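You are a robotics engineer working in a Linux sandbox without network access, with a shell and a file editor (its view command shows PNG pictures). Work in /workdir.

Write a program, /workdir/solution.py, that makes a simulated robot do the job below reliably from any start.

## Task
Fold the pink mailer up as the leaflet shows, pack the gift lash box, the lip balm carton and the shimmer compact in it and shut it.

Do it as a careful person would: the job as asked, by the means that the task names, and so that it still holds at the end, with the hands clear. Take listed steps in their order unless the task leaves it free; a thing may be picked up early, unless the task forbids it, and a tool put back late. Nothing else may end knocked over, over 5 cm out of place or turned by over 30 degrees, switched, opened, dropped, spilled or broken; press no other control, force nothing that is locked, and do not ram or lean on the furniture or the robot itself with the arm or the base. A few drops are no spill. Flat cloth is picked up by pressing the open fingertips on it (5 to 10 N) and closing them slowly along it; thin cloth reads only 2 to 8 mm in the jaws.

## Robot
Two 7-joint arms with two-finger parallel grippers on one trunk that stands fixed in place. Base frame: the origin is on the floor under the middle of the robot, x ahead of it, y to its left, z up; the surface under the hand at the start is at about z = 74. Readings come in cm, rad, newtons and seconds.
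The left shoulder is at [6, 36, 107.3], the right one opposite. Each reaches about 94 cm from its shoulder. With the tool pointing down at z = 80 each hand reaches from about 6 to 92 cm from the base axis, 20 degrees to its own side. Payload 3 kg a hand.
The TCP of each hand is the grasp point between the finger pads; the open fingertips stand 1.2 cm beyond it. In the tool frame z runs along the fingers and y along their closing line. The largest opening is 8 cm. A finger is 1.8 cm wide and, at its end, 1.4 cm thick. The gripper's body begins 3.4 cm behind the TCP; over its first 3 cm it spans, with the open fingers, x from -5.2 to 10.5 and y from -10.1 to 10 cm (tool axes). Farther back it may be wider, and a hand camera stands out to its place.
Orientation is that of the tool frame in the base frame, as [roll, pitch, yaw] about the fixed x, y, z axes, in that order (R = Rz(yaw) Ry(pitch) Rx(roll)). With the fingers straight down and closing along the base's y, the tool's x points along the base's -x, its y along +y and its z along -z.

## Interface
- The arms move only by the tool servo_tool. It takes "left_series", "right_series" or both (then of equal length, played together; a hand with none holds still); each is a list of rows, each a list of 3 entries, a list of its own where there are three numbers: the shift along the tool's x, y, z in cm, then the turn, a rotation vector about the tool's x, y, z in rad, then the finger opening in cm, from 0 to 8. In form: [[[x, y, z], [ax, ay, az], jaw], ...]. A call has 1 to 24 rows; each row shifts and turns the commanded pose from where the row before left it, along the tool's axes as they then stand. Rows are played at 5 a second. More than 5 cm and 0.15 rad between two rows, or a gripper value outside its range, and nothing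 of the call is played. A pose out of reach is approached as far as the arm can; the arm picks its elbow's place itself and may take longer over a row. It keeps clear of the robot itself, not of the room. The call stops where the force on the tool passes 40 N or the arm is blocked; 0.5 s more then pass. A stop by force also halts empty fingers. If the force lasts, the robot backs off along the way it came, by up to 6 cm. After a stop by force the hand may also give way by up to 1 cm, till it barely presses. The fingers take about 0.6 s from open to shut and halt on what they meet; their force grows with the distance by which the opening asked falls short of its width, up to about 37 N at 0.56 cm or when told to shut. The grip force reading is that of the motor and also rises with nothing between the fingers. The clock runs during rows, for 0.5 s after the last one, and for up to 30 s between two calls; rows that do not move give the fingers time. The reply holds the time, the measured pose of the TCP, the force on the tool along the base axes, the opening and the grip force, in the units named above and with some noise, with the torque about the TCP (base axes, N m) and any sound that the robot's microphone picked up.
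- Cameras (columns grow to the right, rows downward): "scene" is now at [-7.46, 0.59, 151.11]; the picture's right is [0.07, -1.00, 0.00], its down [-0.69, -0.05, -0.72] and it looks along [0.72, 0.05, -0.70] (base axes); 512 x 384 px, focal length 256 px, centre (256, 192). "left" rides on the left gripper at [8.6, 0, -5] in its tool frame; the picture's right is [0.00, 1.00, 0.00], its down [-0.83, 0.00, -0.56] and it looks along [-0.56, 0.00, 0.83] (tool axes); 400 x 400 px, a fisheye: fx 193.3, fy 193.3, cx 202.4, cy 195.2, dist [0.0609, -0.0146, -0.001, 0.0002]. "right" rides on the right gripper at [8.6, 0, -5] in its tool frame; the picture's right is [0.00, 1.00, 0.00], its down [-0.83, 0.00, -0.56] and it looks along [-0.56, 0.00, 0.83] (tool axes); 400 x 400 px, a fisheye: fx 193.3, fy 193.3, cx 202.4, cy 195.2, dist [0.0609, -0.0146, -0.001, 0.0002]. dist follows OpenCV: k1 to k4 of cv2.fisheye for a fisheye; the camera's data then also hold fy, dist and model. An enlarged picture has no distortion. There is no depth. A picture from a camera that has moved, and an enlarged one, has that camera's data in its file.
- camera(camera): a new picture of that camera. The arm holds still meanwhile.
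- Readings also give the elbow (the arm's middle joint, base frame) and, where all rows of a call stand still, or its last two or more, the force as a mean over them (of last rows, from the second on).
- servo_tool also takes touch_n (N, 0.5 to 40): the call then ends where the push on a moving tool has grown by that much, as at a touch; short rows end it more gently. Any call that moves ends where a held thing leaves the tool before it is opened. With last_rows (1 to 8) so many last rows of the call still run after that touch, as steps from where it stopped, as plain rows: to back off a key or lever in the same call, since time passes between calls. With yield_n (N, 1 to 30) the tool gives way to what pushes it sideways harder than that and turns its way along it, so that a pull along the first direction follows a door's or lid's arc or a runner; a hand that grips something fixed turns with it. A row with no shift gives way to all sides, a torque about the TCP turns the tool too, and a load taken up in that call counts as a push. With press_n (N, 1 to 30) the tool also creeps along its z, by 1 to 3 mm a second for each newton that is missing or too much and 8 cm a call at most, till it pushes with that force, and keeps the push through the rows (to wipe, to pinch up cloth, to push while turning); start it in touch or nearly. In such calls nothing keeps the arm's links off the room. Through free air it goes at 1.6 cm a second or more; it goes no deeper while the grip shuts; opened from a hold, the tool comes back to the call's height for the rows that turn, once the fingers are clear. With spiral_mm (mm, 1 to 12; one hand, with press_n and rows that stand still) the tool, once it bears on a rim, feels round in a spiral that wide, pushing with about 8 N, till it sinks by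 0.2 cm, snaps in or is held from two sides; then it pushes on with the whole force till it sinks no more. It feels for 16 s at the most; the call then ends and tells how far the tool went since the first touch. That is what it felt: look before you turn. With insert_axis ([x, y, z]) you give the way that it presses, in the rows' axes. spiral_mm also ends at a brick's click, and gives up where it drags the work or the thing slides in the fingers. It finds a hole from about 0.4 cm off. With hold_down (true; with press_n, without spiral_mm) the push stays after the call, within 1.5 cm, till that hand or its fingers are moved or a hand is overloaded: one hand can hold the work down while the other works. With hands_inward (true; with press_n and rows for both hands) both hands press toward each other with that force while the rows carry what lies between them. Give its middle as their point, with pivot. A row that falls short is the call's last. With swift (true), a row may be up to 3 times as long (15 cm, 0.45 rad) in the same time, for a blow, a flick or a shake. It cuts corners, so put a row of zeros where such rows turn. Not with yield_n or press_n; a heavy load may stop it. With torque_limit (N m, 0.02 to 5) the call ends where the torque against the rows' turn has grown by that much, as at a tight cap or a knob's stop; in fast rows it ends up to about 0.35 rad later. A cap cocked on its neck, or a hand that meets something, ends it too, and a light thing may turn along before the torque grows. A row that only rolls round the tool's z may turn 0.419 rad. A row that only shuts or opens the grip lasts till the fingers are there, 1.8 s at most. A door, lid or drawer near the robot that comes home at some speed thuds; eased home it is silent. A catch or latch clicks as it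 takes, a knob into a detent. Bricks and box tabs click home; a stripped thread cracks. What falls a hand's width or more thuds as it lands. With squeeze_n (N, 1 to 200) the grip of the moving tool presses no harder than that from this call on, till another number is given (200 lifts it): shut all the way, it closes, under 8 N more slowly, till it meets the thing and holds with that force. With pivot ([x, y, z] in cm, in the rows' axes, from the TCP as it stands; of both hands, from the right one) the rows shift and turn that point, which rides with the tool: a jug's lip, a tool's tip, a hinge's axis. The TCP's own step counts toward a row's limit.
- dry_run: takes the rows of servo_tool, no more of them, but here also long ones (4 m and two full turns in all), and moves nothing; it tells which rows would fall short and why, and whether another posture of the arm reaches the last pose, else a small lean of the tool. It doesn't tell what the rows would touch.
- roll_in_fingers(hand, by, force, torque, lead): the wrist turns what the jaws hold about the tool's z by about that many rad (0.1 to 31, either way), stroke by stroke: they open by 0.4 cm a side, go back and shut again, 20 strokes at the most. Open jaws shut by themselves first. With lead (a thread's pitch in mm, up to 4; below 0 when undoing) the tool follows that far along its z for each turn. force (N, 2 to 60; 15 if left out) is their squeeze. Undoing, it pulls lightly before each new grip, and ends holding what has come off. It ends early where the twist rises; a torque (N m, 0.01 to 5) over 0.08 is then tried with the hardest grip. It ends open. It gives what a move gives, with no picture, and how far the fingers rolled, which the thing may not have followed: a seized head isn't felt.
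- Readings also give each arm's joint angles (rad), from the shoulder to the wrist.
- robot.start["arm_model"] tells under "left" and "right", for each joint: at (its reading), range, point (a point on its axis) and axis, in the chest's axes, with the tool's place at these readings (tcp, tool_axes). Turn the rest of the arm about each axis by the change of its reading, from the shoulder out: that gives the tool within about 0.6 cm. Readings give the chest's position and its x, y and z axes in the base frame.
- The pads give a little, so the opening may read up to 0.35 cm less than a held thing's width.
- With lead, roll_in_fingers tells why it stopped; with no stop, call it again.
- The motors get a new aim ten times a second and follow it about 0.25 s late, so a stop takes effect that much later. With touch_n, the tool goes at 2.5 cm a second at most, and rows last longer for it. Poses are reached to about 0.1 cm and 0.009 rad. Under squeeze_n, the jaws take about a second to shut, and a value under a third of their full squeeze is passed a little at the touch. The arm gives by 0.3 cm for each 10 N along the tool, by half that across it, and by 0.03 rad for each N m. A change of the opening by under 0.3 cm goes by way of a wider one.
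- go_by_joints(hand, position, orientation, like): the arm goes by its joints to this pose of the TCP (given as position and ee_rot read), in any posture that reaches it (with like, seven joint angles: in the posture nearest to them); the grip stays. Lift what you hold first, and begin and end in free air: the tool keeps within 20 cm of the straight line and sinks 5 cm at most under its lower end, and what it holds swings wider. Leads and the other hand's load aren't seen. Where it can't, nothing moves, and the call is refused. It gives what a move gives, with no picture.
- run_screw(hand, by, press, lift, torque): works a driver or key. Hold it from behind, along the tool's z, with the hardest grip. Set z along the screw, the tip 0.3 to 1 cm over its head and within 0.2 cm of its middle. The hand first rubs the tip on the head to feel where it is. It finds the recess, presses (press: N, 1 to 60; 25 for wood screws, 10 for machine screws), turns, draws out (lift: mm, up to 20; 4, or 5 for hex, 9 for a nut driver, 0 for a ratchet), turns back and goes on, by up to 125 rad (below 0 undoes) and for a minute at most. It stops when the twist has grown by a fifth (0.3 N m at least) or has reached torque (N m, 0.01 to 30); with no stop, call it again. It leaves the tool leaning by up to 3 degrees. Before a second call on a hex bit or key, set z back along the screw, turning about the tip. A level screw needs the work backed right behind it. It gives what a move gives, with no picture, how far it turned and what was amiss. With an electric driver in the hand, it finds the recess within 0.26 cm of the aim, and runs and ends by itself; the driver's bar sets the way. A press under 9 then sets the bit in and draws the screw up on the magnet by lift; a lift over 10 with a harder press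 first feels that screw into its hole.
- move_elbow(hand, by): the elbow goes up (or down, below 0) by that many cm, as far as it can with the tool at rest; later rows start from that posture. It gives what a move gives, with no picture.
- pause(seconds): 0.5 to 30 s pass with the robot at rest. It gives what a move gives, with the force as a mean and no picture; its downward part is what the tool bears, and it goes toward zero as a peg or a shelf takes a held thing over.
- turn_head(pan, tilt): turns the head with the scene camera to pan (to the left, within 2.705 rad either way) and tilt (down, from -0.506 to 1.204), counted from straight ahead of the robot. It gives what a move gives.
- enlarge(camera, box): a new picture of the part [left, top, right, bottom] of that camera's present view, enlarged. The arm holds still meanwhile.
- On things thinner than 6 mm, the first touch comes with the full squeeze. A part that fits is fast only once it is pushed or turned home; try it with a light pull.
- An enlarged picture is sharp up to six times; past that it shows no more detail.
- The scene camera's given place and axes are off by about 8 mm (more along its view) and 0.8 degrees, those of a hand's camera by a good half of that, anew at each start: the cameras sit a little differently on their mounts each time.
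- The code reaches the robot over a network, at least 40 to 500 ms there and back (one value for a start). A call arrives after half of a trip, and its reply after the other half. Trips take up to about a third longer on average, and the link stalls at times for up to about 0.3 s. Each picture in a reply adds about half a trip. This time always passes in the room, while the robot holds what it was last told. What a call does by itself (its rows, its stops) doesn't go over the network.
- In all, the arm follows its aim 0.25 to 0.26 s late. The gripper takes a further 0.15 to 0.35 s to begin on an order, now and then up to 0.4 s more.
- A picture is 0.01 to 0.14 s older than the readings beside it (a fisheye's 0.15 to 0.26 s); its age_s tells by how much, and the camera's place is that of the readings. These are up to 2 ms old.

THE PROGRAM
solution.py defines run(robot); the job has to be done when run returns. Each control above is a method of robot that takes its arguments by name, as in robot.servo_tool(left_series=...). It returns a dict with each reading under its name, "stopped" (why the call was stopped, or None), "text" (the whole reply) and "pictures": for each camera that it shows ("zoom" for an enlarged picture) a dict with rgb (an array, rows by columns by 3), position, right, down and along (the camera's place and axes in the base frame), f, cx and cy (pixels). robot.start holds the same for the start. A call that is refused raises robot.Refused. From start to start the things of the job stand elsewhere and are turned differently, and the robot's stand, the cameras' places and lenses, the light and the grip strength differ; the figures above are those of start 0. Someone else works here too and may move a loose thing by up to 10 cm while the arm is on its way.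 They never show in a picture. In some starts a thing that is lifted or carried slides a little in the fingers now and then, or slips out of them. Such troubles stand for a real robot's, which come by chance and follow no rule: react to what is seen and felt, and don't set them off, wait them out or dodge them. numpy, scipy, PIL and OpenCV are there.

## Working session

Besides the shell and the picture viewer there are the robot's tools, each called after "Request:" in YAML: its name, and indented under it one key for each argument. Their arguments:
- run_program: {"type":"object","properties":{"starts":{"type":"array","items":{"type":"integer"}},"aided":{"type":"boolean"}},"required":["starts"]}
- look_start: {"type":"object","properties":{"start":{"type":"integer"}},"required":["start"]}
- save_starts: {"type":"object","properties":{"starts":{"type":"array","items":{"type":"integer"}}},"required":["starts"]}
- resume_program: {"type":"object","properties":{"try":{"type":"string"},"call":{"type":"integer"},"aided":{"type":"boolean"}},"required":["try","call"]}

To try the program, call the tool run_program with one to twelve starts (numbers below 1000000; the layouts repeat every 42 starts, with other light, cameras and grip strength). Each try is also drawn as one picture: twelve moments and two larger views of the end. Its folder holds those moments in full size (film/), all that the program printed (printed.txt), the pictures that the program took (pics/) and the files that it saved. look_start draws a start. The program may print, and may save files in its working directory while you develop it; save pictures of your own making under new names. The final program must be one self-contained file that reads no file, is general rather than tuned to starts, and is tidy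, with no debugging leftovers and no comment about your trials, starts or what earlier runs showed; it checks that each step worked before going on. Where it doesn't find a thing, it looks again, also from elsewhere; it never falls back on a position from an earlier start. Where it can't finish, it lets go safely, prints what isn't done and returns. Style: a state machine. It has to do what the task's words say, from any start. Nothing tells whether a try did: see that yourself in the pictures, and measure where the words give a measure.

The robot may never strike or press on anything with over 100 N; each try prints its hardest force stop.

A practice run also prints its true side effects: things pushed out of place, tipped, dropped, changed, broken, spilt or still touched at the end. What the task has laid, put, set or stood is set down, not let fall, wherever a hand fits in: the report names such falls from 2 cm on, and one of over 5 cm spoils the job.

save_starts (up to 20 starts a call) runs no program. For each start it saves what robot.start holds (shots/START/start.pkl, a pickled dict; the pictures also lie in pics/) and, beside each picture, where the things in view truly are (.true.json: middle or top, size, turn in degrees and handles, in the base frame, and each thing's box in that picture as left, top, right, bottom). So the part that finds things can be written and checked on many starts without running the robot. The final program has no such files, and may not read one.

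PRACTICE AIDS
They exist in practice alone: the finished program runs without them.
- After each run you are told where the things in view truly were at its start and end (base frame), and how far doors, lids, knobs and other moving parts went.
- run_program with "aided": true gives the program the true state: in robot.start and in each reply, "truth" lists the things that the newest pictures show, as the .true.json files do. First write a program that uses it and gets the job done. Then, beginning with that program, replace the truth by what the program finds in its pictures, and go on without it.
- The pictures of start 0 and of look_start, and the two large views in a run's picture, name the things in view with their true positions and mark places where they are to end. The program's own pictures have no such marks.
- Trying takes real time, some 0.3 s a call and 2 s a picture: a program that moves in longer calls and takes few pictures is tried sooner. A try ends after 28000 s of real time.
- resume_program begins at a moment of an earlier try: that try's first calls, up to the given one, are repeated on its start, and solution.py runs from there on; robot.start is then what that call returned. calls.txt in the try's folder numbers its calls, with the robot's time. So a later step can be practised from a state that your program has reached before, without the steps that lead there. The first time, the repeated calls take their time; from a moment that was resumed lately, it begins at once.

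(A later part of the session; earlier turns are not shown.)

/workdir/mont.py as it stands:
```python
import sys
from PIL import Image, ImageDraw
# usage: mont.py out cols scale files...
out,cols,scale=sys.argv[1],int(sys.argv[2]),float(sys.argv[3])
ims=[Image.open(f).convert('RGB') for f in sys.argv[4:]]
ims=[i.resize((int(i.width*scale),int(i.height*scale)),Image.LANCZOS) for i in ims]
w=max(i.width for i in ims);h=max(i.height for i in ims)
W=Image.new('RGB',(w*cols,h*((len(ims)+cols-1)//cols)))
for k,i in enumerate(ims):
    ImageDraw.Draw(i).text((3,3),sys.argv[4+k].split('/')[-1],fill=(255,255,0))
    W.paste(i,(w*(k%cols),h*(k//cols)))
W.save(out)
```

View /tmp/m.png

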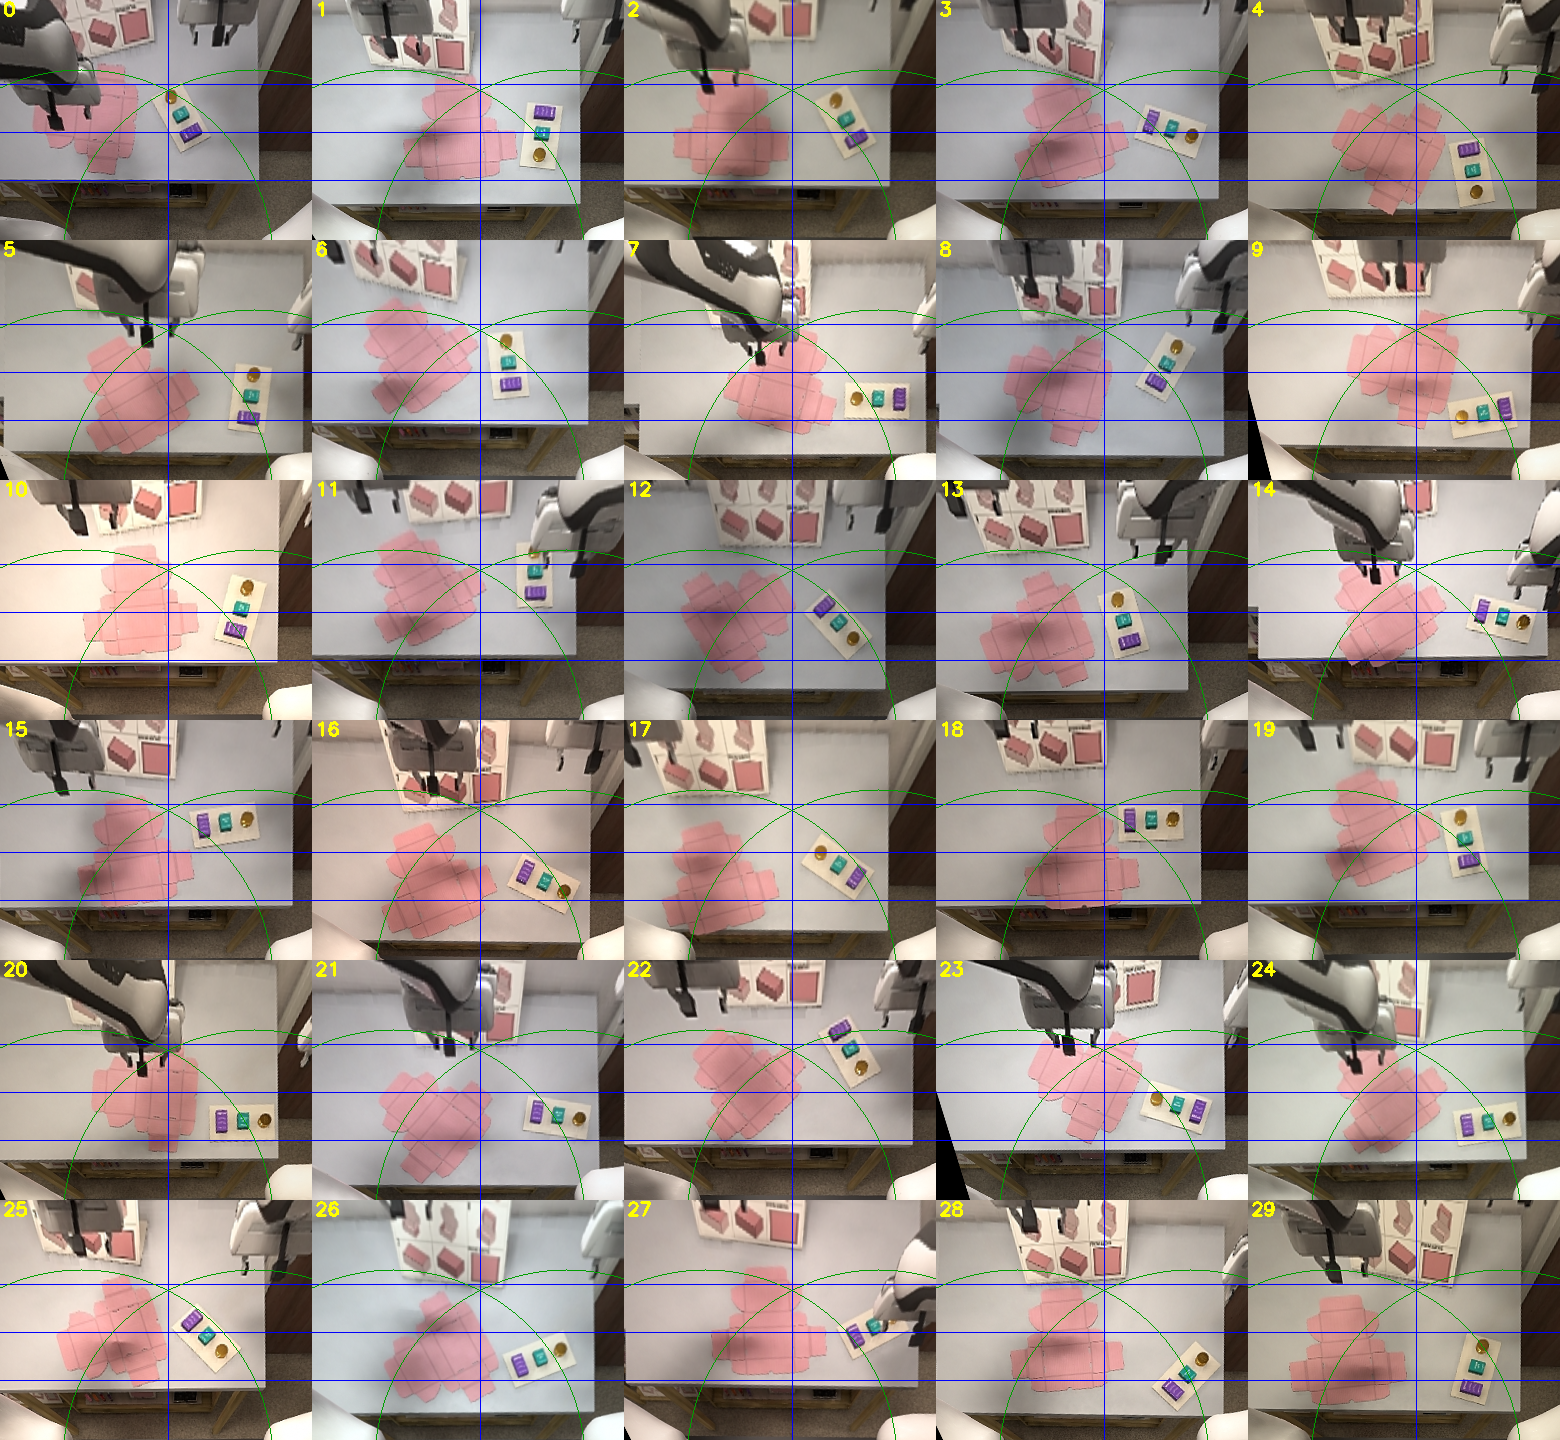

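```bash
cd /workdir && cat dev/lib.py && ls dev runs shots | head -80
```

```text
import numpy as np
from scipy.spatial.transform import Rotation as Rot
np.set_printoptions(precision=2,suppress=True,linewidth=200)
def rz(a): return Rot.from_euler('z',a,degrees=True).as_matrix()
def ry(a): return Rot.from_euler('y',a,degrees=True).as_matrix()
def rx(a): return Rot.from_euler('x',a,degrees=True).as_matrix()
DOWN=np.diag([-1.,1,-1])
def V(*a): return np.array(a,float)
class Bot:
    def __init__(s,robot):
        s.robot=robot; s.r=robot.start; s.T={}; s.n=0
        s.upd(s.r)
        s.cmd={h:s.pose(h) for h in ('left','right')} if 'left_position' in s.r else {}
        s.jaw={h:(8 if s.r[h+'_width']>7.8 else 0 if s.r[h+'_width']<0.6 else s.r[h+'_width']) for h in ('left','right')}
    def upd(s,r):
        if 'left_position' in r: s.r=r
        t=r.get('truth')
        if t:
            if isinstance(t,dict): t=t.get('things',[])
            for x in t: s.T[x['name']]=x
            s.last=t
        return r
    def call(s,name,**k):
        s.n+=1
        return s.upd(getattr(s.robot,name)(**k))
    def pose(s,h): return np.array(s.r[h+'_position']), Rot.from_euler('xyz',s.r[h+'_ee_rot']).as_matrix()
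    def pic(s,c='scene',box=None):
        if box is None: return s.call('camera',camera=c)['pictures'][c]
        return s.call('enlarge',camera=c,box=[float(b) for b in box])['pictures']['zoom']
    def angles(s):
        return ' '.join(f"{''.join(w[0] for w in x['name'].split()[2:])}={x['now']:.0f}" for x in s.last if 'now' in x)
    def move(s,left=None,right=None,step=3.0,astep=0.12,quiet=False,**kw):
        """each: list of (p,R,jaw) waypoints, same count for both"""
        W={h:w for h,w in (('left',left),('right',right)) if w}
        n=len(next(iter(W.values())))
        seq={h:[] for h in W}; cur={h:s.cmd[h]+(s.jaw[h],) for h in W}
        for i in range(n):
            m=1
            for h in W:
                p,R,j=W[h][i]
                m=max(m,int(np.ceil(np.linalg.norm(p-cur[h][0])/step-1e-6)),int(np.ceil(Rot.from_matrix(cur[h][1].T@R).magnitude()/astep-1e-6)))
            for h in W:
                p,R,j=W[h][i]; p0,R0,j0=cur[h]
                if j is None: j=j0
                rv=Rot.from_matrix(R0.T@R).as_rotvec()
                for k in range(1,m+1): seq[h].append((p0+(p-p0)*k/m,R0@Rot.from_rotvec(rv*k/m).as_matrix(),j))
                cur[h]=(p,R,j)
        N=len(next(iter(seq.values())))
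        for a in range(0,N,24):
            args={}
            for h in W:
                p0,R0=s.cmd[h] if a==0 else seq[h][a-1][:2]; rows=[]
                for p,R,j in seq[h][a:a+24]:
                    rows.append([[float(x) for x in R0.T@(p-p0)],[float(x) for x in Rot.from_matrix(R0.T@R).as_rotvec()],float(j)]); p0,R0=p,R
                    s.jaw[h]=j
                args[h+'_series']=rows
            r=s.call('servo_tool',**args,**kw)
            if r['stopped']: break
        for h in W:
            p,R=s.pose(h)
            if r['stopped'] or 'press_n' in kw or 'yield_n' in kw or np.linalg.norm(p-cur[h][0])>0.9: s.cmd[h]=(p,R)
            else: s.cmd[h]=cur[h][:2]
        if not quiet:
            for h in W:
                p,R=s.pose(h)
                print(f"#{s.n} t={r['time_s']} {h} err",p-cur[h][0],f"{np.degrees(Rot.from_matrix(R.T@cur[h][1]).magnitude()):.1f}deg F",r[h+'_contact_force'],'w',r[h+'_width'],(r['stopped'] or '')[:70],[r[k] for k in r if 'sound' in k or 'hear' in k] or '')
        return r
PIV={'back wall':(0,6.4),'front wall':(0,-6.4),'left back ear':(-10,9.62),'left front ear':(-10,-9.63),'right back ear':(10,9.62),'right front ear':(10,-9.63),
 'left inner wall':(-17.31,0),'right inner wall':(17.31,0),'left lid wing':(-9.22,18.77),'right lid wing':(9.22,18.77),'left outer wall':(-10.33,0),'right outer wall':(10.33,0),
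 'left wall top':(-16.63,0),'right wall top':(16.63,0),'lid':(0,12.7),'tuck flap':(0,25.16)}
class Frame:
    def __init__(s,x,y,yaw): s.o=V(x,y,74); s.yaw=yaw; s.R=rz(yaw)
    def p(s,*a): return s.o+s.R@V(*a).ravel()
    def inv(s,p): return s.R.T@(np.array(p)-s.o)
    def __repr__(s): return f'Frame({s.o[0]:.2f},{s.o[1]:.2f},{s.yaw:.2f})'
def true_frame(b,flat=True):
    A=[(0,0)];B=[b.T['pink mailer']['centre'][:2]]
    for x in b.last:
        n=x['name'][12:]
        if n in PIV and (flat or n in('back wall','front wall','left outer wall','right outer wall')): A.append(PIV[n]);B.append(x['pivot'][:2])
    A=np.array(A,float);B=np.array(B);a=A-A.mean(0);c=B-B.mean(0)
    yaw=np.degrees(np.arctan2((a[:,0]*c[:,1]-a[:,1]*c[:,0]).sum(),(a*c).sum())) if len(A)>2 else b.T['pink mailer']['yaw']
    o=B.mean(0)-rz(yaw)[:2,:2]@A.mean(0)
    return Frame(o[0],o[1],yaw)
def tool(F,camdir,pitch=0,roll=0):
    """camdir: direction (deg, mailer frame) of tool +x; pitch>0 raises the camera side"""
    return F.R@rz(camdir+180)@DOWN@ry(pitch)@rx(roll)
def at(p,R,off=(0,0,1.2),jaw=0): return (p-R@V(*off),R,jaw)
def snap(b,F,w=26,c=(0,4,3),cam='scene'):
    if not hasattr(b,'cam'): b.cam=b.pic('scene')
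    P=b.cam; q=F.p(*c)-P['position']; z=q@P['along']
    u=P['cx']+P['f']*(q@P['right'])/z; v=P['cy']+P['f']*(q@P['down'])/z; w=P['f']*w/z
    r=b.pic('scene',[u-w,v-w*.75,u+w,v+w*.75]); m=b.T['pink mailer']
    print(f'   snap#{b.n}',m['centre'],m['yaw'],m['tilt'],b.angles()); return r

def hold(b,h,F,xy,R,jaw=8,n=20,z=0.3):
    b.move(**{h:[at(F.p(*xy,z+0.5),R,jaw=jaw)]},quiet=True)
    b.move(**{h:[at(F.p(*xy,z-n*0.03),R,jaw=jaw)]},step=0.25)
def tail():
    for i in range(40): print(' '*100)
def run(robot):
    try: run_(robot)
    finally: tail()
dev:
e1.py
e2.py
e3.py
e4.py
lib.py

runs:
003_start1
004_start1
005_start1
006_start1
007_start1
008_start1
009_start1
010_start1
011_start1

shots:
0
1
10
11
12
13
14
15
16
17
18
19
2
20
21
22
23
24
25
26
27
28
29
3
4
5
6
7
8
9
```

```bash
cd /workdir && cat dev/e4.py && cat mk.sh pr.sh && ls start0/pics shots/1 shots/1/pics
```

```text
def run_(robot):
    b=Bot(robot); F=true_frame(b); print(F)
    Rr=tool(F,0,0); Rl=tool(F,180,0)
    b.move(right=[at(F.p(11,-6,8),Rr,jaw=8)],left=[at(F.p(-17.6,-9,8),Rl)])
    hold(b,'right',F,(11,-6),Rr,n=30)
    b.move(left=[at(F.p(-17.6,-9,1),Rl),at(F.p(-17.6,-9,0.4),Rl)],step=1)
    b.move(left=[at(F.p(-17.6,-9,0.08),Rl)],step=0.1)
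    b.move(left=[at(F.p(-16.75,-9,0.08),Rl)]*2,step=0.2)
    L=5.85
    def P(t,y=-9): t=np.radians(t); return at(F.p(-10-0.9-L*np.cos(t),y,0.08+L*np.sin(t)),Rl)
    b.move(left=[P(t) for t in np.linspace(0,70,15)])
    b.move(left=[at(F.p(-18,-9,5.6),Rl),at(F.p(-18,-9,2.5),Rl)])
    def Q(t,y=-9,r=4.6,s=1): 
        t=np.radians(t)
        if s<0: return at(F.p(-10+0.9-r*np.cos(t)+0.15*np.sin(t),y,0.15+r*np.sin(t)+0.15*np.cos(t)),Rl)
        if t<np.pi/2: return at(F.p(-10-0.9-5.9*np.cos(t),y,5.9*np.sin(t)-1.2),Rl)
        return at(F.p(-10-0.9-r*np.cos(t)-0.15*np.sin(t),y,0.15+r*np.sin(t)-0.15*np.cos(t)),Rl)
    def over(th,wait=0,n=8):
        b.move(left=[Q(t) for t in np.linspace(35,th,10)],quiet=True)
        if wait: b.call('pause',seconds=wait); snap(b,F)
        b.move(left=[Q(t) for t in np.linspace(th,30,n)],quiet=True); print(th,wait,n); snap(b,F)
    over(120); over(120); over(120,5); over(120,30); over(120,0,24)
    b.call('pause',seconds=20); snap(b,F)
    over(150); over(150,30); over(174); over(174,30);
    b.call('pause',seconds=30); snap(b,F)
    b.move(left=[at(F.p(-16,-9,9),Rl),at(F.p(-6,-9,9),Rl),at(F.p(-6,-9,4.7),Rl)])
    for th in (85,70,55,3):
        b.move(left=[Q(t,s=-1) for t in np.linspace(110,th,10)],quiet=True); print('rev',th)
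        b.move(left=[Q(t,s=-1) for t in np.linspace(th,115,8)],quiet=True); snap(b,F)
        b.call('pause',seconds=5); snap(b,F)
    b.move(left=[at(F.p(-7,-9,9),Rl),at(F.p(-18,-9,9),Rl),at(F.p(-18,-9,2),Rl)])
    over(100); over(120)
#!/bin/bash
cd /workdir; cat dev/lib.py "$@" > solution.py; python3 -m py_compile solution.py
#!/bin/bash
cd /workdir; d=$(ls -d runs/* | tail -1); echo $d; grep -v '^ *$' $d/printed.txt | sed -E 's/ [a-z]{1,3}=-?0\b//g' | cut -c1-${1:-150}
shots/1:
pics
start.pkl

shots/1/pics:
000_left.json
000_left.png
000_left.true.json
000_right.json
000_right.png
000_right.true.json
000_scene.json
000_scene.png
000_scene.true.json

start0/pics:
000_left.json
000_left.png
000_right.json
000_right.png
000_scene.json
000_scene.png
```

View /workdir/start0/pics/000_scene.png

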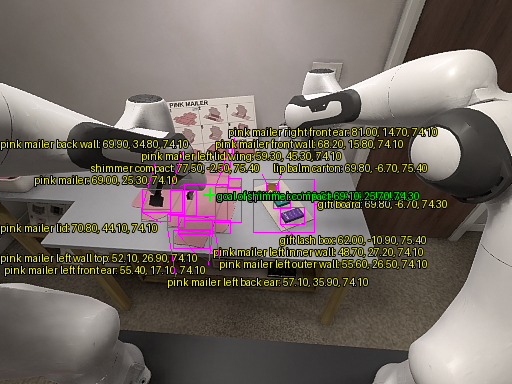

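```bash
cd /workdir && ls runs/011_start1 runs/011_start1/film | head -40 && python3 -c "
import pickle,pprint
s=pickle.load(open('shots/1/start.pkl','rb'))
pprint.pprint({k:v for k,v in s.items() if k not in('pictures','text','truth')},width=200,compact=True)
"; cat shots/1/pics/000_scene.true.json | head -c 3000; cat show_layouts.py; ls *.png
```

```text
runs/011_start1:
calls.txt
film
film.png
pics
printed.txt
solution.py

runs/011_start1/film:
00_0s.png
01_11s.png
02_24s.png
03_30s.png
04_45s.png
05_82s.png
06_109s.png
07_149s.png
08_192s.png
09_240s.png
10_270s.png
11_291s.png
{'arm_model': {'left': {'at': [0.13177, 0.24504, 0.08186, 1.96437, -0.02478, 0.93305, 0.22619],
                        'axis': [[0.0, 0.0, -1.0], [0.1313, 0.9913, 0.0], [-0.2405, 0.0319, -0.9701], [0.2095, 0.9776, -0.0198], [-0.783, 0.1798, 0.5954], [0.2239, 0.9746, 0.0001],
                                 [-0.0001, 0.0, 1.0]],
                        'point': [[6.0, 36.0, 0.0], [6.0, 36.0, 0.0], [13.6, 34.99, 30.66], [21.42, 33.28, 28.66], [56.32, 25.47, 12.42], [56.32, 25.47, 12.42], [64.9, 23.5, 1.72]],
                        'range': [[-2.86234, 2.86234], [-1.72788, 1.72788], [-2.86234, 2.86234], [0.10472, 3.03687], [-2.86234, 2.86234], [-0.57596, 3.12414], [-3.64774, 2.07694]],
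                        'slides': [False, False, False, False, False, False, False],
                        'tcp': [64.9, 23.5, -8.28],
                        'tool_axes': [[-1.0, -0.0004, -0.0001], [-0.0004, 1.0, 0.0], [0.0001, 0.0, -1.0]]},
               'right': {'at': [0.08535, 0.02025, 0.07121, 2.10679, -0.00175, 1.01473, 0.15708],
                         'axis': [[0.0, 0.0, 1.0], [-0.0852, 0.9964, 0.0], [0.0201, 0.0017, 0.9998], [-0.1558, 0.9878, 0.0014], [0.8388, 0.1331, -0.5279], [-0.1568, 0.9876, 0.0], [0.0, 0.0, -1.0]],
                         'point': [[6.0, -36.0, 0.0], [6.0, -36.0, 0.0], [6.64, -35.95, 31.59], [14.78, -34.66, 31.43], [51.3, -28.88, 18.16], [51.3, -28.88, 18.16], [59.99, -27.5, 7.46]],
                         'range': [[-2.86234, 2.86234], [-1.72788, 1.72788], [-2.86234, 2.86234], [0.10472, 3.03687], [-2.86234, 2.86234], [-0.57596, 3.12414], [-3.64774, 2.07694]],
                         'slides': [False, False, False, False, False, False, False],
                         'tcp': [59.99, -27.5, -2.54],
                         'tool_axes': [[-1.0, -0.0004, 0.0], [-0.0004, 1.0, 0.0], [0.0, 0.0, -1.0]]}},
 'chest axes': [[1.0, 0.0004, 0.0], [-0.0004, 1.0, 0.0], [0.0, 0.0, 1.0]],
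 'chest position': [-0.0, 0.01, 107.31],
 'head pan, tilt': [-0.014, 0.831],
 'left_contact_force': [0.1, 0.1, 0.7],
 'left_ee_rot': [3.141, 0.0, -3.141],
 'left_elbow': [21.61, 33.46, 135.86],
 'left_finger_force': 0.0,
 'left_ft_torque': [0.0, 0.02, 0.03],
 'left_joint angles': [0.131, 0.244, 0.082, 1.965, -0.024, 0.934, 0.227],
 'left_position': [64.89, 23.53, 99.01],
 'left_width': 8.02,
 'right_contact_force': [0.0, -1.1, -0.6],
 'right_ee_rot': [3.141, 0.0, -3.142],
 'right_elbow': [14.86, -34.91, 138.62],
 'right_finger_force': 0.1,
 'right_ft_torque': [0.04, 0.02, 0.0],
 'right_joint angles': [0.086, 0.021, 0.072, 2.107, -0.002, 1.014, 0.157],
 'right_position': [60.01, -27.47, 104.76],
 'right_width': 8.01,
 'stopped': None,
 'time_s': 0.0}
{"time_s": 0.0, "things": [{"name": "pink mailer", "centre": [55.9, 10.0, 74.1], "size": [20.6, 12.8, 0.3], "yaw": -86.0, "tilt": 0, "foot_top_z": [74.0, 74.3], "box": [201, 195, 260, 227]}, {"name": "gift lash box", "centre": [69.8, -24.9, 75.4], "size": [4.5, 8.5, 1.6], "yaw": -7.0, "tilt": 0, "foot_top_z": [74.6, 76.2], "box": [307, 175, 330, 186]}, {"name": "pink mailer inside", "top": [56.3, 10.0, 74.3], "size": [16.2, 10.1], "yaw": -86.0}, {"name": "lip balm carton", "centre": [61.1, -23.9, 75.4], "size": [4.5, 6.0, 1.6], "yaw": -7.0, "tilt": 0, "foot_top_z": [74.6, 76.2], "box": [311, 190, 328, 203]}, {"name": "shimmer compact", "centre": [52.4, -22.8, 75.4], "size": [5.0, 5.0, 1.6], "yaw": -97.0, "tilt": 0, "foot_top_z": [74.6, 76.2], "box": [314, 208, 328, 221]}, {"name": "pink mailer left back ear", "centre": [64.3, 23.5, 74.1], "handles": [[63.8, 25.8, 74.1]], "moves": "turns", "axis": [1.0, 0.08, 0.0], "pivot": [64.8, 20.7, 74.1], "now": 0.0, "shut_open": [90.0, 0.0], "box": [189, 188, 205, 200]}, {"name": "pink mailer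 left lid wing", "centre": [74.1, 23.0, 74.1], "handles": [[75.2, 25.3, 74.1]], "moves": "turns", "axis": [1.0, 0.08, 0.0], "pivot": [74.0, 20.6, 74.1], "now": 0.0, "shut_open": [90.0, 0.0], "box": [194, 168, 208, 187]}, {"name": "pink mailer left outer wall", "centre": [54.9, 23.4, 74.1], "moves": "turns", "axis": [1.0, 0.08, 0.0], "pivot": [55.1, 20.3, 74.1], "now": 0.0, "shut_open": [90.0, 0.0], "box": [183, 199, 203, 228]}, {"name": "pink mailer left wall top", "centre": [54.6, 26.9, 74.1], "moves": "turns", "axis": [1.0, 0.08, 0.0], "pivot": [54.7, 26.6, 74.1], "now": 0.0, "shut_open": [90.0, 0.0], "box": [182, 201, 186, 227]}, {"name": "pink mailer left inner wall", "centre": [54.4, 30.3, 74.1], "handles": [[54.2, 32.7, 74.1]], "moves": "turns", "axis": [1.0, 0.08, 0.0], "pivot": [54.6, 27.2, 74.1], "now": 0.0, "shut_open": [90.0, 0.0], "box": [164, 201, 185, 228]}, {"name": "pink mailer back wall", "centre": [65.5, 10.7, 74.1], "moves": "turns", "axis": [0.08, -1.0, 0.0], "pivot": [62.3, 10.5, 74.1], "now": -0.0, "shut_open": [90.0, 0.0], "box": [204, 184, 256, 199]}, {"name": "pink mailer lid", "centre": [74.8, 11.5, 74.1], "moves": "turns", "axis": [0.08, -1.0, 0.0], "pivot": [68.6, 11.0, 74.1], "now": 0.0, "shut_open": [90.0, 0.0], "box": [207, 164, 252, 187]}, {"name": "gift board", "centre": [61.1, -23.9, 74.3], "size": [15.0, 27.0, 0.6], "yaw": -97.0, "tilt": 0, "foot_top_z": [74.0, 74.6], "box": [299, 173, 343, 229]}, {"name": "pink mailer left front ear", "centre": [45.6, 22.1, 74.1], "handles": [[45.8, 24.4, 74.1]], "moves": "turns", "axis": [1.0, 0.08, 0.0], "pivot": [45.6, 19.2, 74.1], "now": -0.0, "shut_open": [90.0, 0.0], "box": [184, 227, 202, 241]}, {"name": "pink mailer tuck flap", "centre": [83.8, 12.2, 74.1], "handles": [[85.8, 12.3, 74.1]], "moves":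 "turns", "axis": [0.08, -1.0, 0.0], "pivot": [81.0, 12.0, 74.1], "now": -0.0, "shut_open": [90.0, 0.0], "box": [209, 156, 249, 167]}, {"name": "pinkimport json,pickle
for s in range(30):
    T={}
    for c in ['scene','left','right']:
        for t in json.load(open(f'shots/{s}/pics/000_{c}.true.json'))['things']: T[t['name']]=t
    st=pickle.load(open(f'shots/{s}/start.pkl','rb'))
    print(s, st['left_position'], st['right_position'], st['chest position'], st['head pan, tilt'])
    for n,t in T.items():
        if 'size' in t: print('    ',n,t.get('centre',t.get('top')),t['size'],t['yaw'])ls: cannot access '*.png': No such file or directory
```

```bash
cd /workdir && ls runs/003_start1/pics runs/004_start1/pics; ls /tmp/*.png 2>/dev/null; ls -la; python3 show_layouts.py | grep -E "^[0-9]|pink mailer \[|gift board|leaflet|stand" | cut -c1-120 | head -130
```

```text
runs/003_start1/pics:
000_left.json
000_left.png
000_right.json
000_right.png
000_scene.json
000_scene.png
003_scene.json
003_scene.png
004_zoom.json
004_zoom.png
005_zoom.json
005_zoom.png
006_zoom.json
006_zoom.png
007_zoom.json
007_zoom.png
008_zoom.json
008_zoom.png
009_zoom.json
009_zoom.png

runs/004_start1/pics:
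000_left.json
000_left.png
000_right.json
000_right.png
000_scene.json
000_scene.png
004_left.json
004_left.png
005_zoom.json
005_zoom.png
007_zoom.json
007_zoom.png
010_zoom.json
010_zoom.png
015_scene.json
015_scene.png
016_zoom.json
016_zoom.png
017_zoom.json
017_zoom.png
019_scene.json
019_scene.png
020_zoom.json
020_zoom.png
021_zoom.json
021_zoom.png
023_scene.json
023_scene.png
024_zoom.json
024_zoom.png
025_zoom.json
025_zoom.png
027_scene.json
027_scene.png
028_zoom.json
028_zoom.png
029_zoom.json
029_zoom.png
031_scene.json
031_scene.png
032_zoom.json
032_zoom.png
033_zoom.json
033_zoom.png
/tmp/m.png
/tmp/m2.png
total 60
drwxr-xr-x  8 agent agent 4096 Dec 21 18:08 .
drwxr-xr-x 22 root  root  4096 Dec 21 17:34 ..
drwxr-xr-x  2 agent agent 4096 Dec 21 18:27 __pycache__
drwxr-xr-x  2 agent agent 4096 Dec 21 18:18 dev
-rwxr-xr-x  1 agent agent   94 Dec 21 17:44 mk.sh
-rw-r--r--  1 agent agent  561 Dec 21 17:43 mont.py
drwxr-xr-x  2 agent agent 4096 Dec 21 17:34 pics
-rwxr-xr-x  1 agent agent  147 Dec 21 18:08 pr.sh
drwxr-xr-x 11 agent agent 4096 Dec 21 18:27 runs
drwxr-xr-x 32 agent agent 4096 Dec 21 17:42 shots
-rw-r--r--  1 agent agent  451 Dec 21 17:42 show_layouts.py
-rw-r--r--  1 agent agent 7376 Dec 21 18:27 solution.py
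drwxr-xr-x  3 agent agent 4096 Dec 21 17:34 start0
0 [44.09, 26.52, 101.38] [66.93, -13.29, 100.74] [0.0, 0.01, 107.28] [0.065, 0.768]
     pink mailer [69.0, 25.3, 74.1] [20.6, 12.8, 0.3] -5.0
     gift board [69.8, -6.7, 74.3] [15.0, 27.0, 0.6] 118.0
1 [64.89, 23.53, 99.01] [60.01, -27.47, 104.76] [-0.0, 0.01, 107.31] [-0.014, 0.831]
     pink mailer [55.9, 10.0, 74.1] [20.6, 12.8, 0.3] -86.0
     gift board [61.1, -23.9, 74.3] [15.0, 27.0, 0.6] -97.0
2 [52.39, 20.57, 98.63] [64.78, -24.68, 104.66] [-0.01, 0.01, 107.3] [-0.052, 0.866]
     pink mailer [54.4, 25.4, 74.1] [20.6, 12.8, 0.3] -91.0
     gift board [63.7, -21.8, 74.3] [15.0, 27.0, 0.6] 118.0
3 [60.18, 20.5, 101.88] [63.85, -28.12, 105.17] [0.0, 0.02, 107.27] [-0.002, 0.878]
     pink mailer [53.2, 16.0, 74.1] [20.6, 12.8, 0.3] -73.0
     gift board [60.6, -25.2, 74.3] [15.0, 27.0, 0.6] -19.0
4 [51.73, 12.41, 108.12] [45.38, -26.5, 105.12] [0.0, -0.01, 107.3] [-0.047, 0.965]
     pink mailer [48.7, 5.0, 74.1] [20.6, 12.8, 0.3] -26.0
     gift board [42.8, -23.0, 74.3] [15.0, 27.0, 0.6] -80.0
5 [40.89, 3.39, 106.2] [41.0, -37.06, 103.55] [0.02, -0.01, 107.29] [-0.175, 0.935]
     pink mailer [44.5, 10.3, 74.1] [20.6, 12.8, 0.3] -59.0
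     gift board [49.7, -33.3, 74.3] [15.0, 27.0, 0.6] 83.0
6 [60.67, 30.82, 104.56] [60.59, -23.46, 106.93] [-0.0, 0.01, 107.3] [0.049, 0.824]
     pink mailer [60.2, 22.3, 74.1] [20.6, 12.8, 0.3] -53.0
     gift board [61.7, -11.8, 74.3] [15.0, 27.0, 0.6] 96.0
7 [47.87, 7.84, 97.34] [37.78, -36.68, 107.29] [-0.01, -0.01, 107.31] [-0.278, 0.918]
     pink mailer [51.7, 6.2, 74.1] [20.6, 12.8, 0.3] -105.0
8 [62.79, 18.09, 100.8] [53.2, -27.84, 101.44] [-0.0, -0.0, 107.31] [-0.141, 0.864]
     pink mailer [55.5, 12.6, 74.1] [20.6, 12.8, 0.3] -14.0
     gift board [65.9, -25.5, 74.3] [15.0, 27.0, 0.6] 60.0
9 [57.0, 3.79, 102.57] [50.8, -35.46, 98.01] [0.0, -0.0, 107.29] [-0.323, 0.925]
     pink mailer [59.0, -0.5, 74.1] [20.6, 12.8, 0.3] -11.0
     gift board [40.7, -25.5, 74.3] [15.0, 27.0, 0.6] -169.0
10 [49.66, 17.3, 108.16] [54.12, -39.53, 105.29] [-0.01, 0.0, 107.3] [0.009, 0.888]
     pink mailer [54.3, 11.5, 74.1] [20.6, 12.8, 0.3] -85.0
     gift board [58.3, -29.5, 74.3] [15.0, 27.0, 0.6] 75.0
11 [64.29, 27.4, 101.85] [48.42, -21.61, 102.48] [-0.01, 0.0, 107.31] [0.113, 0.813]
     pink mailer [63.9, 20.6, 74.1] [20.6, 12.8, 0.3] -61.0
12 [62.17, 29.38, 107.05] [53.36, -19.07, 105.89] [-0.02, -0.02, 107.29] [0.159, 0.918]
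     pink mailer [53.1, 27.4, 74.1] [20.6, 12.8, 0.3] -149.0
     gift board [54.3, -20.2, 74.3] [15.0, 27.0, 0.6] -47.0
13 [58.04, 30.19, 105.28] [52.19, -13.56, 101.24] [-0.02, -0.0, 107.3] [0.01, 0.894]
     pink mailer [53.1, 19.5, 74.1] [20.6, 12.8, 0.3] 20.0
     gift board [55.4, -8.6, 74.3] [15.0, 27.0, 0.6] 105.0
14 [52.83, 10.02, 97.34] [45.14, -34.51, 97.89] [0.01, -0.01, 107.29] [-0.068, 0.883]
     pink mailer [56.1, 9.9, 74.1] [20.6, 12.8, 0.3] -59.0
     gift board [58.2, -35.9, 74.3] [15.0, 27.0, 0.6] -15.0
15 [58.08, 26.09, 98.42] [60.57, -30.31, 106.22] [-0.01, -0.01, 107.3] [-0.103, 0.869]
     pink mailer [51.5, 14.1, 74.1] [20.6, 12.8, 0.3] -82.0
16 [54.57, 11.37, 99.76] [58.28, -25.23, 101.64] [-0.01, 0.0, 107.29] [-0.099, 0.995]
     pink mailer [40.1, 17.3, 74.1] [20.6, 12.8, 0.3] -67.0
     gift board [46.7, -25.8, 74.3] [15.0, 27.0, 0.6] -26.0
17 [58.72, 35.86, 102.28] [62.15, -23.74, 107.91] [-0.0, -0.01, 107.31] [0.145, 0.935]
     pink mailer [40.7, 29.0, 74.1] [20.6, 12.8, 0.3] -74.0
     gift board [53.7, -19.3, 74.3] [15.0, 27.0, 0.6] 145.0
18 [63.25, 21.97, 104.7] [58.63, -33.96, 101.84] [-0.0, -0.01, 107.28] [-0.03, 0.843]
     pink mailer [49.2, 9.3, 74.1] [20.6, 12.8, 0.3] -86.0
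     gift board [71.6, -19.4, 74.3] [15.0, 27.0, 0.6] 1.0
19 [63.43, 25.12, 101.43] [56.6, -23.92, 100.23] [-0.0, -0.0, 107.3] [0.003, 0.831]
     pink mailer [60.5, 14.5, 74.1] [20.6, 12.8, 0.3] -68.0
     gift board [61.4, -19.0, 74.3] [15.0, 27.0, 0.6] 101.0
20 [48.09, 6.4, 97.89] [46.75, -43.36, 99.12] [-0.01, 0.0, 107.32] [-0.145, 0.869]
     pink mailer [59.4, 1.1, 74.1] [20.6, 12.8, 0.3] -4.0
     gift board [47.3, -30.2, 74.3] [15.0, 27.0, 0.6] 1.0
21 [48.14, 6.18, 102.62] [51.33, -40.62, 105.79] [-0.01, 0.0, 107.28] [-0.068, 0.955]
     pink mailer [45.1, 13.5, 74.1] [20.6, 12.8, 0.3] -39.0
     gift board [51.1, -32.6, 74.3] [15.0, 27.0, 0.6] -9.0
22 [51.07, 21.71, 107.82] [60.15, -31.55, 97.44] [-0.01, -0.02, 107.29] [0.033, 0.798]
     pink mailer [58.7, 15.7, 74.1] [20.6, 12.8, 0.3] -46.0
     gift board [76.2, -23.5, 74.3] [15.0, 27.0, 0.6] -59.0
23 [48.07, 6.58, 103.74] [43.98, -36.41, 107.11] [-0.01, 0.01, 107.3] [-0.276, 0.866]
     pink mailer [63.9, 0.9, 74.1] [20.6, 12.8, 0.3] -25.0
     gift board [55.2, -29.9, 74.3] [15.0, 27.0, 0.6] 161.0
24 [49.11, 15.06, 98.68] [54.32, -30.73, 105.86] [0.0, 0.01, 107.32] [-0.134, 0.908]
     pink mailer [54.6, 9.5, 74.1] [20.6, 12.8, 0.3] -55.0
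     gift board [47.7, -29.1, 74.3] [15.0, 27.0, 0.6] 8.0
25 [61.43, 21.15, 101.09] [51.56, -24.85, 103.48] [-0.01, -0.02, 107.31] [-0.012, 0.848]
     pink mailer [62.5, 16.3, 74.1] [20.6, 12.8, 0.3] 17.0
     gift board [58.6, -15.7, 74.3] [15.0, 27.0, 0.6] -47.0
26 [65.4, 18.93, 103.62] [46.9, -31.19, 105.56] [-0.0, -0.02, 107.3] [-0.082, 0.901]
     pink mailer [55.2, 11.2, 74.1] [20.6, 12.8, 0.3] 28.0
     gift board [49.3, -22.7, 74.3] [15.0, 27.0, 0.6] 21.0
     mailer leaflet [91.2, 12.1, 87.3] [42.0, 19.3, 26.5] -98.0
27 [62.14, 14.41, 106.26] [40.53, -33.37, 98.56] [0.0, -0.01, 107.31] [-0.14, 0.855]
     pink mailer [55.0, 7.5, 74.1] [20.6, 12.8, 0.3] -87.0
     gift board [61.5, -35.7, 74.3] [15.0, 27.0, 0.6] 28.0
28 [60.31, 15.67, 105.68] [53.01, -41.73, 97.52] [0.02, 0.01, 107.3] [-0.077, 0.941]
     pink mailer [50.6, 15.9, 74.1] [20.6, 12.8, 0.3] -84.0
     gift board [44.3, -34.3, 74.3] [15.0, 27.0, 0.6] 47.0
29 [50.22, 16.76, 102.61] [62.32, -23.13, 107.12] [0.02, 0.0, 107.3] [0.016, 0.939]
     pink mailer [43.3, 26.2, 74.1] [20.6, 12.8, 0.3] -84.0
     gift board [45.0, -26.4, 74.3] [15.0, 27.0, 0.6] 75.0
```

```bash
cd /workdir && python3 mont.py /tmp/m.png 3 1 runs/003_start1/pics/00[4-9]_zoom.png
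```

```text
(no output)
```

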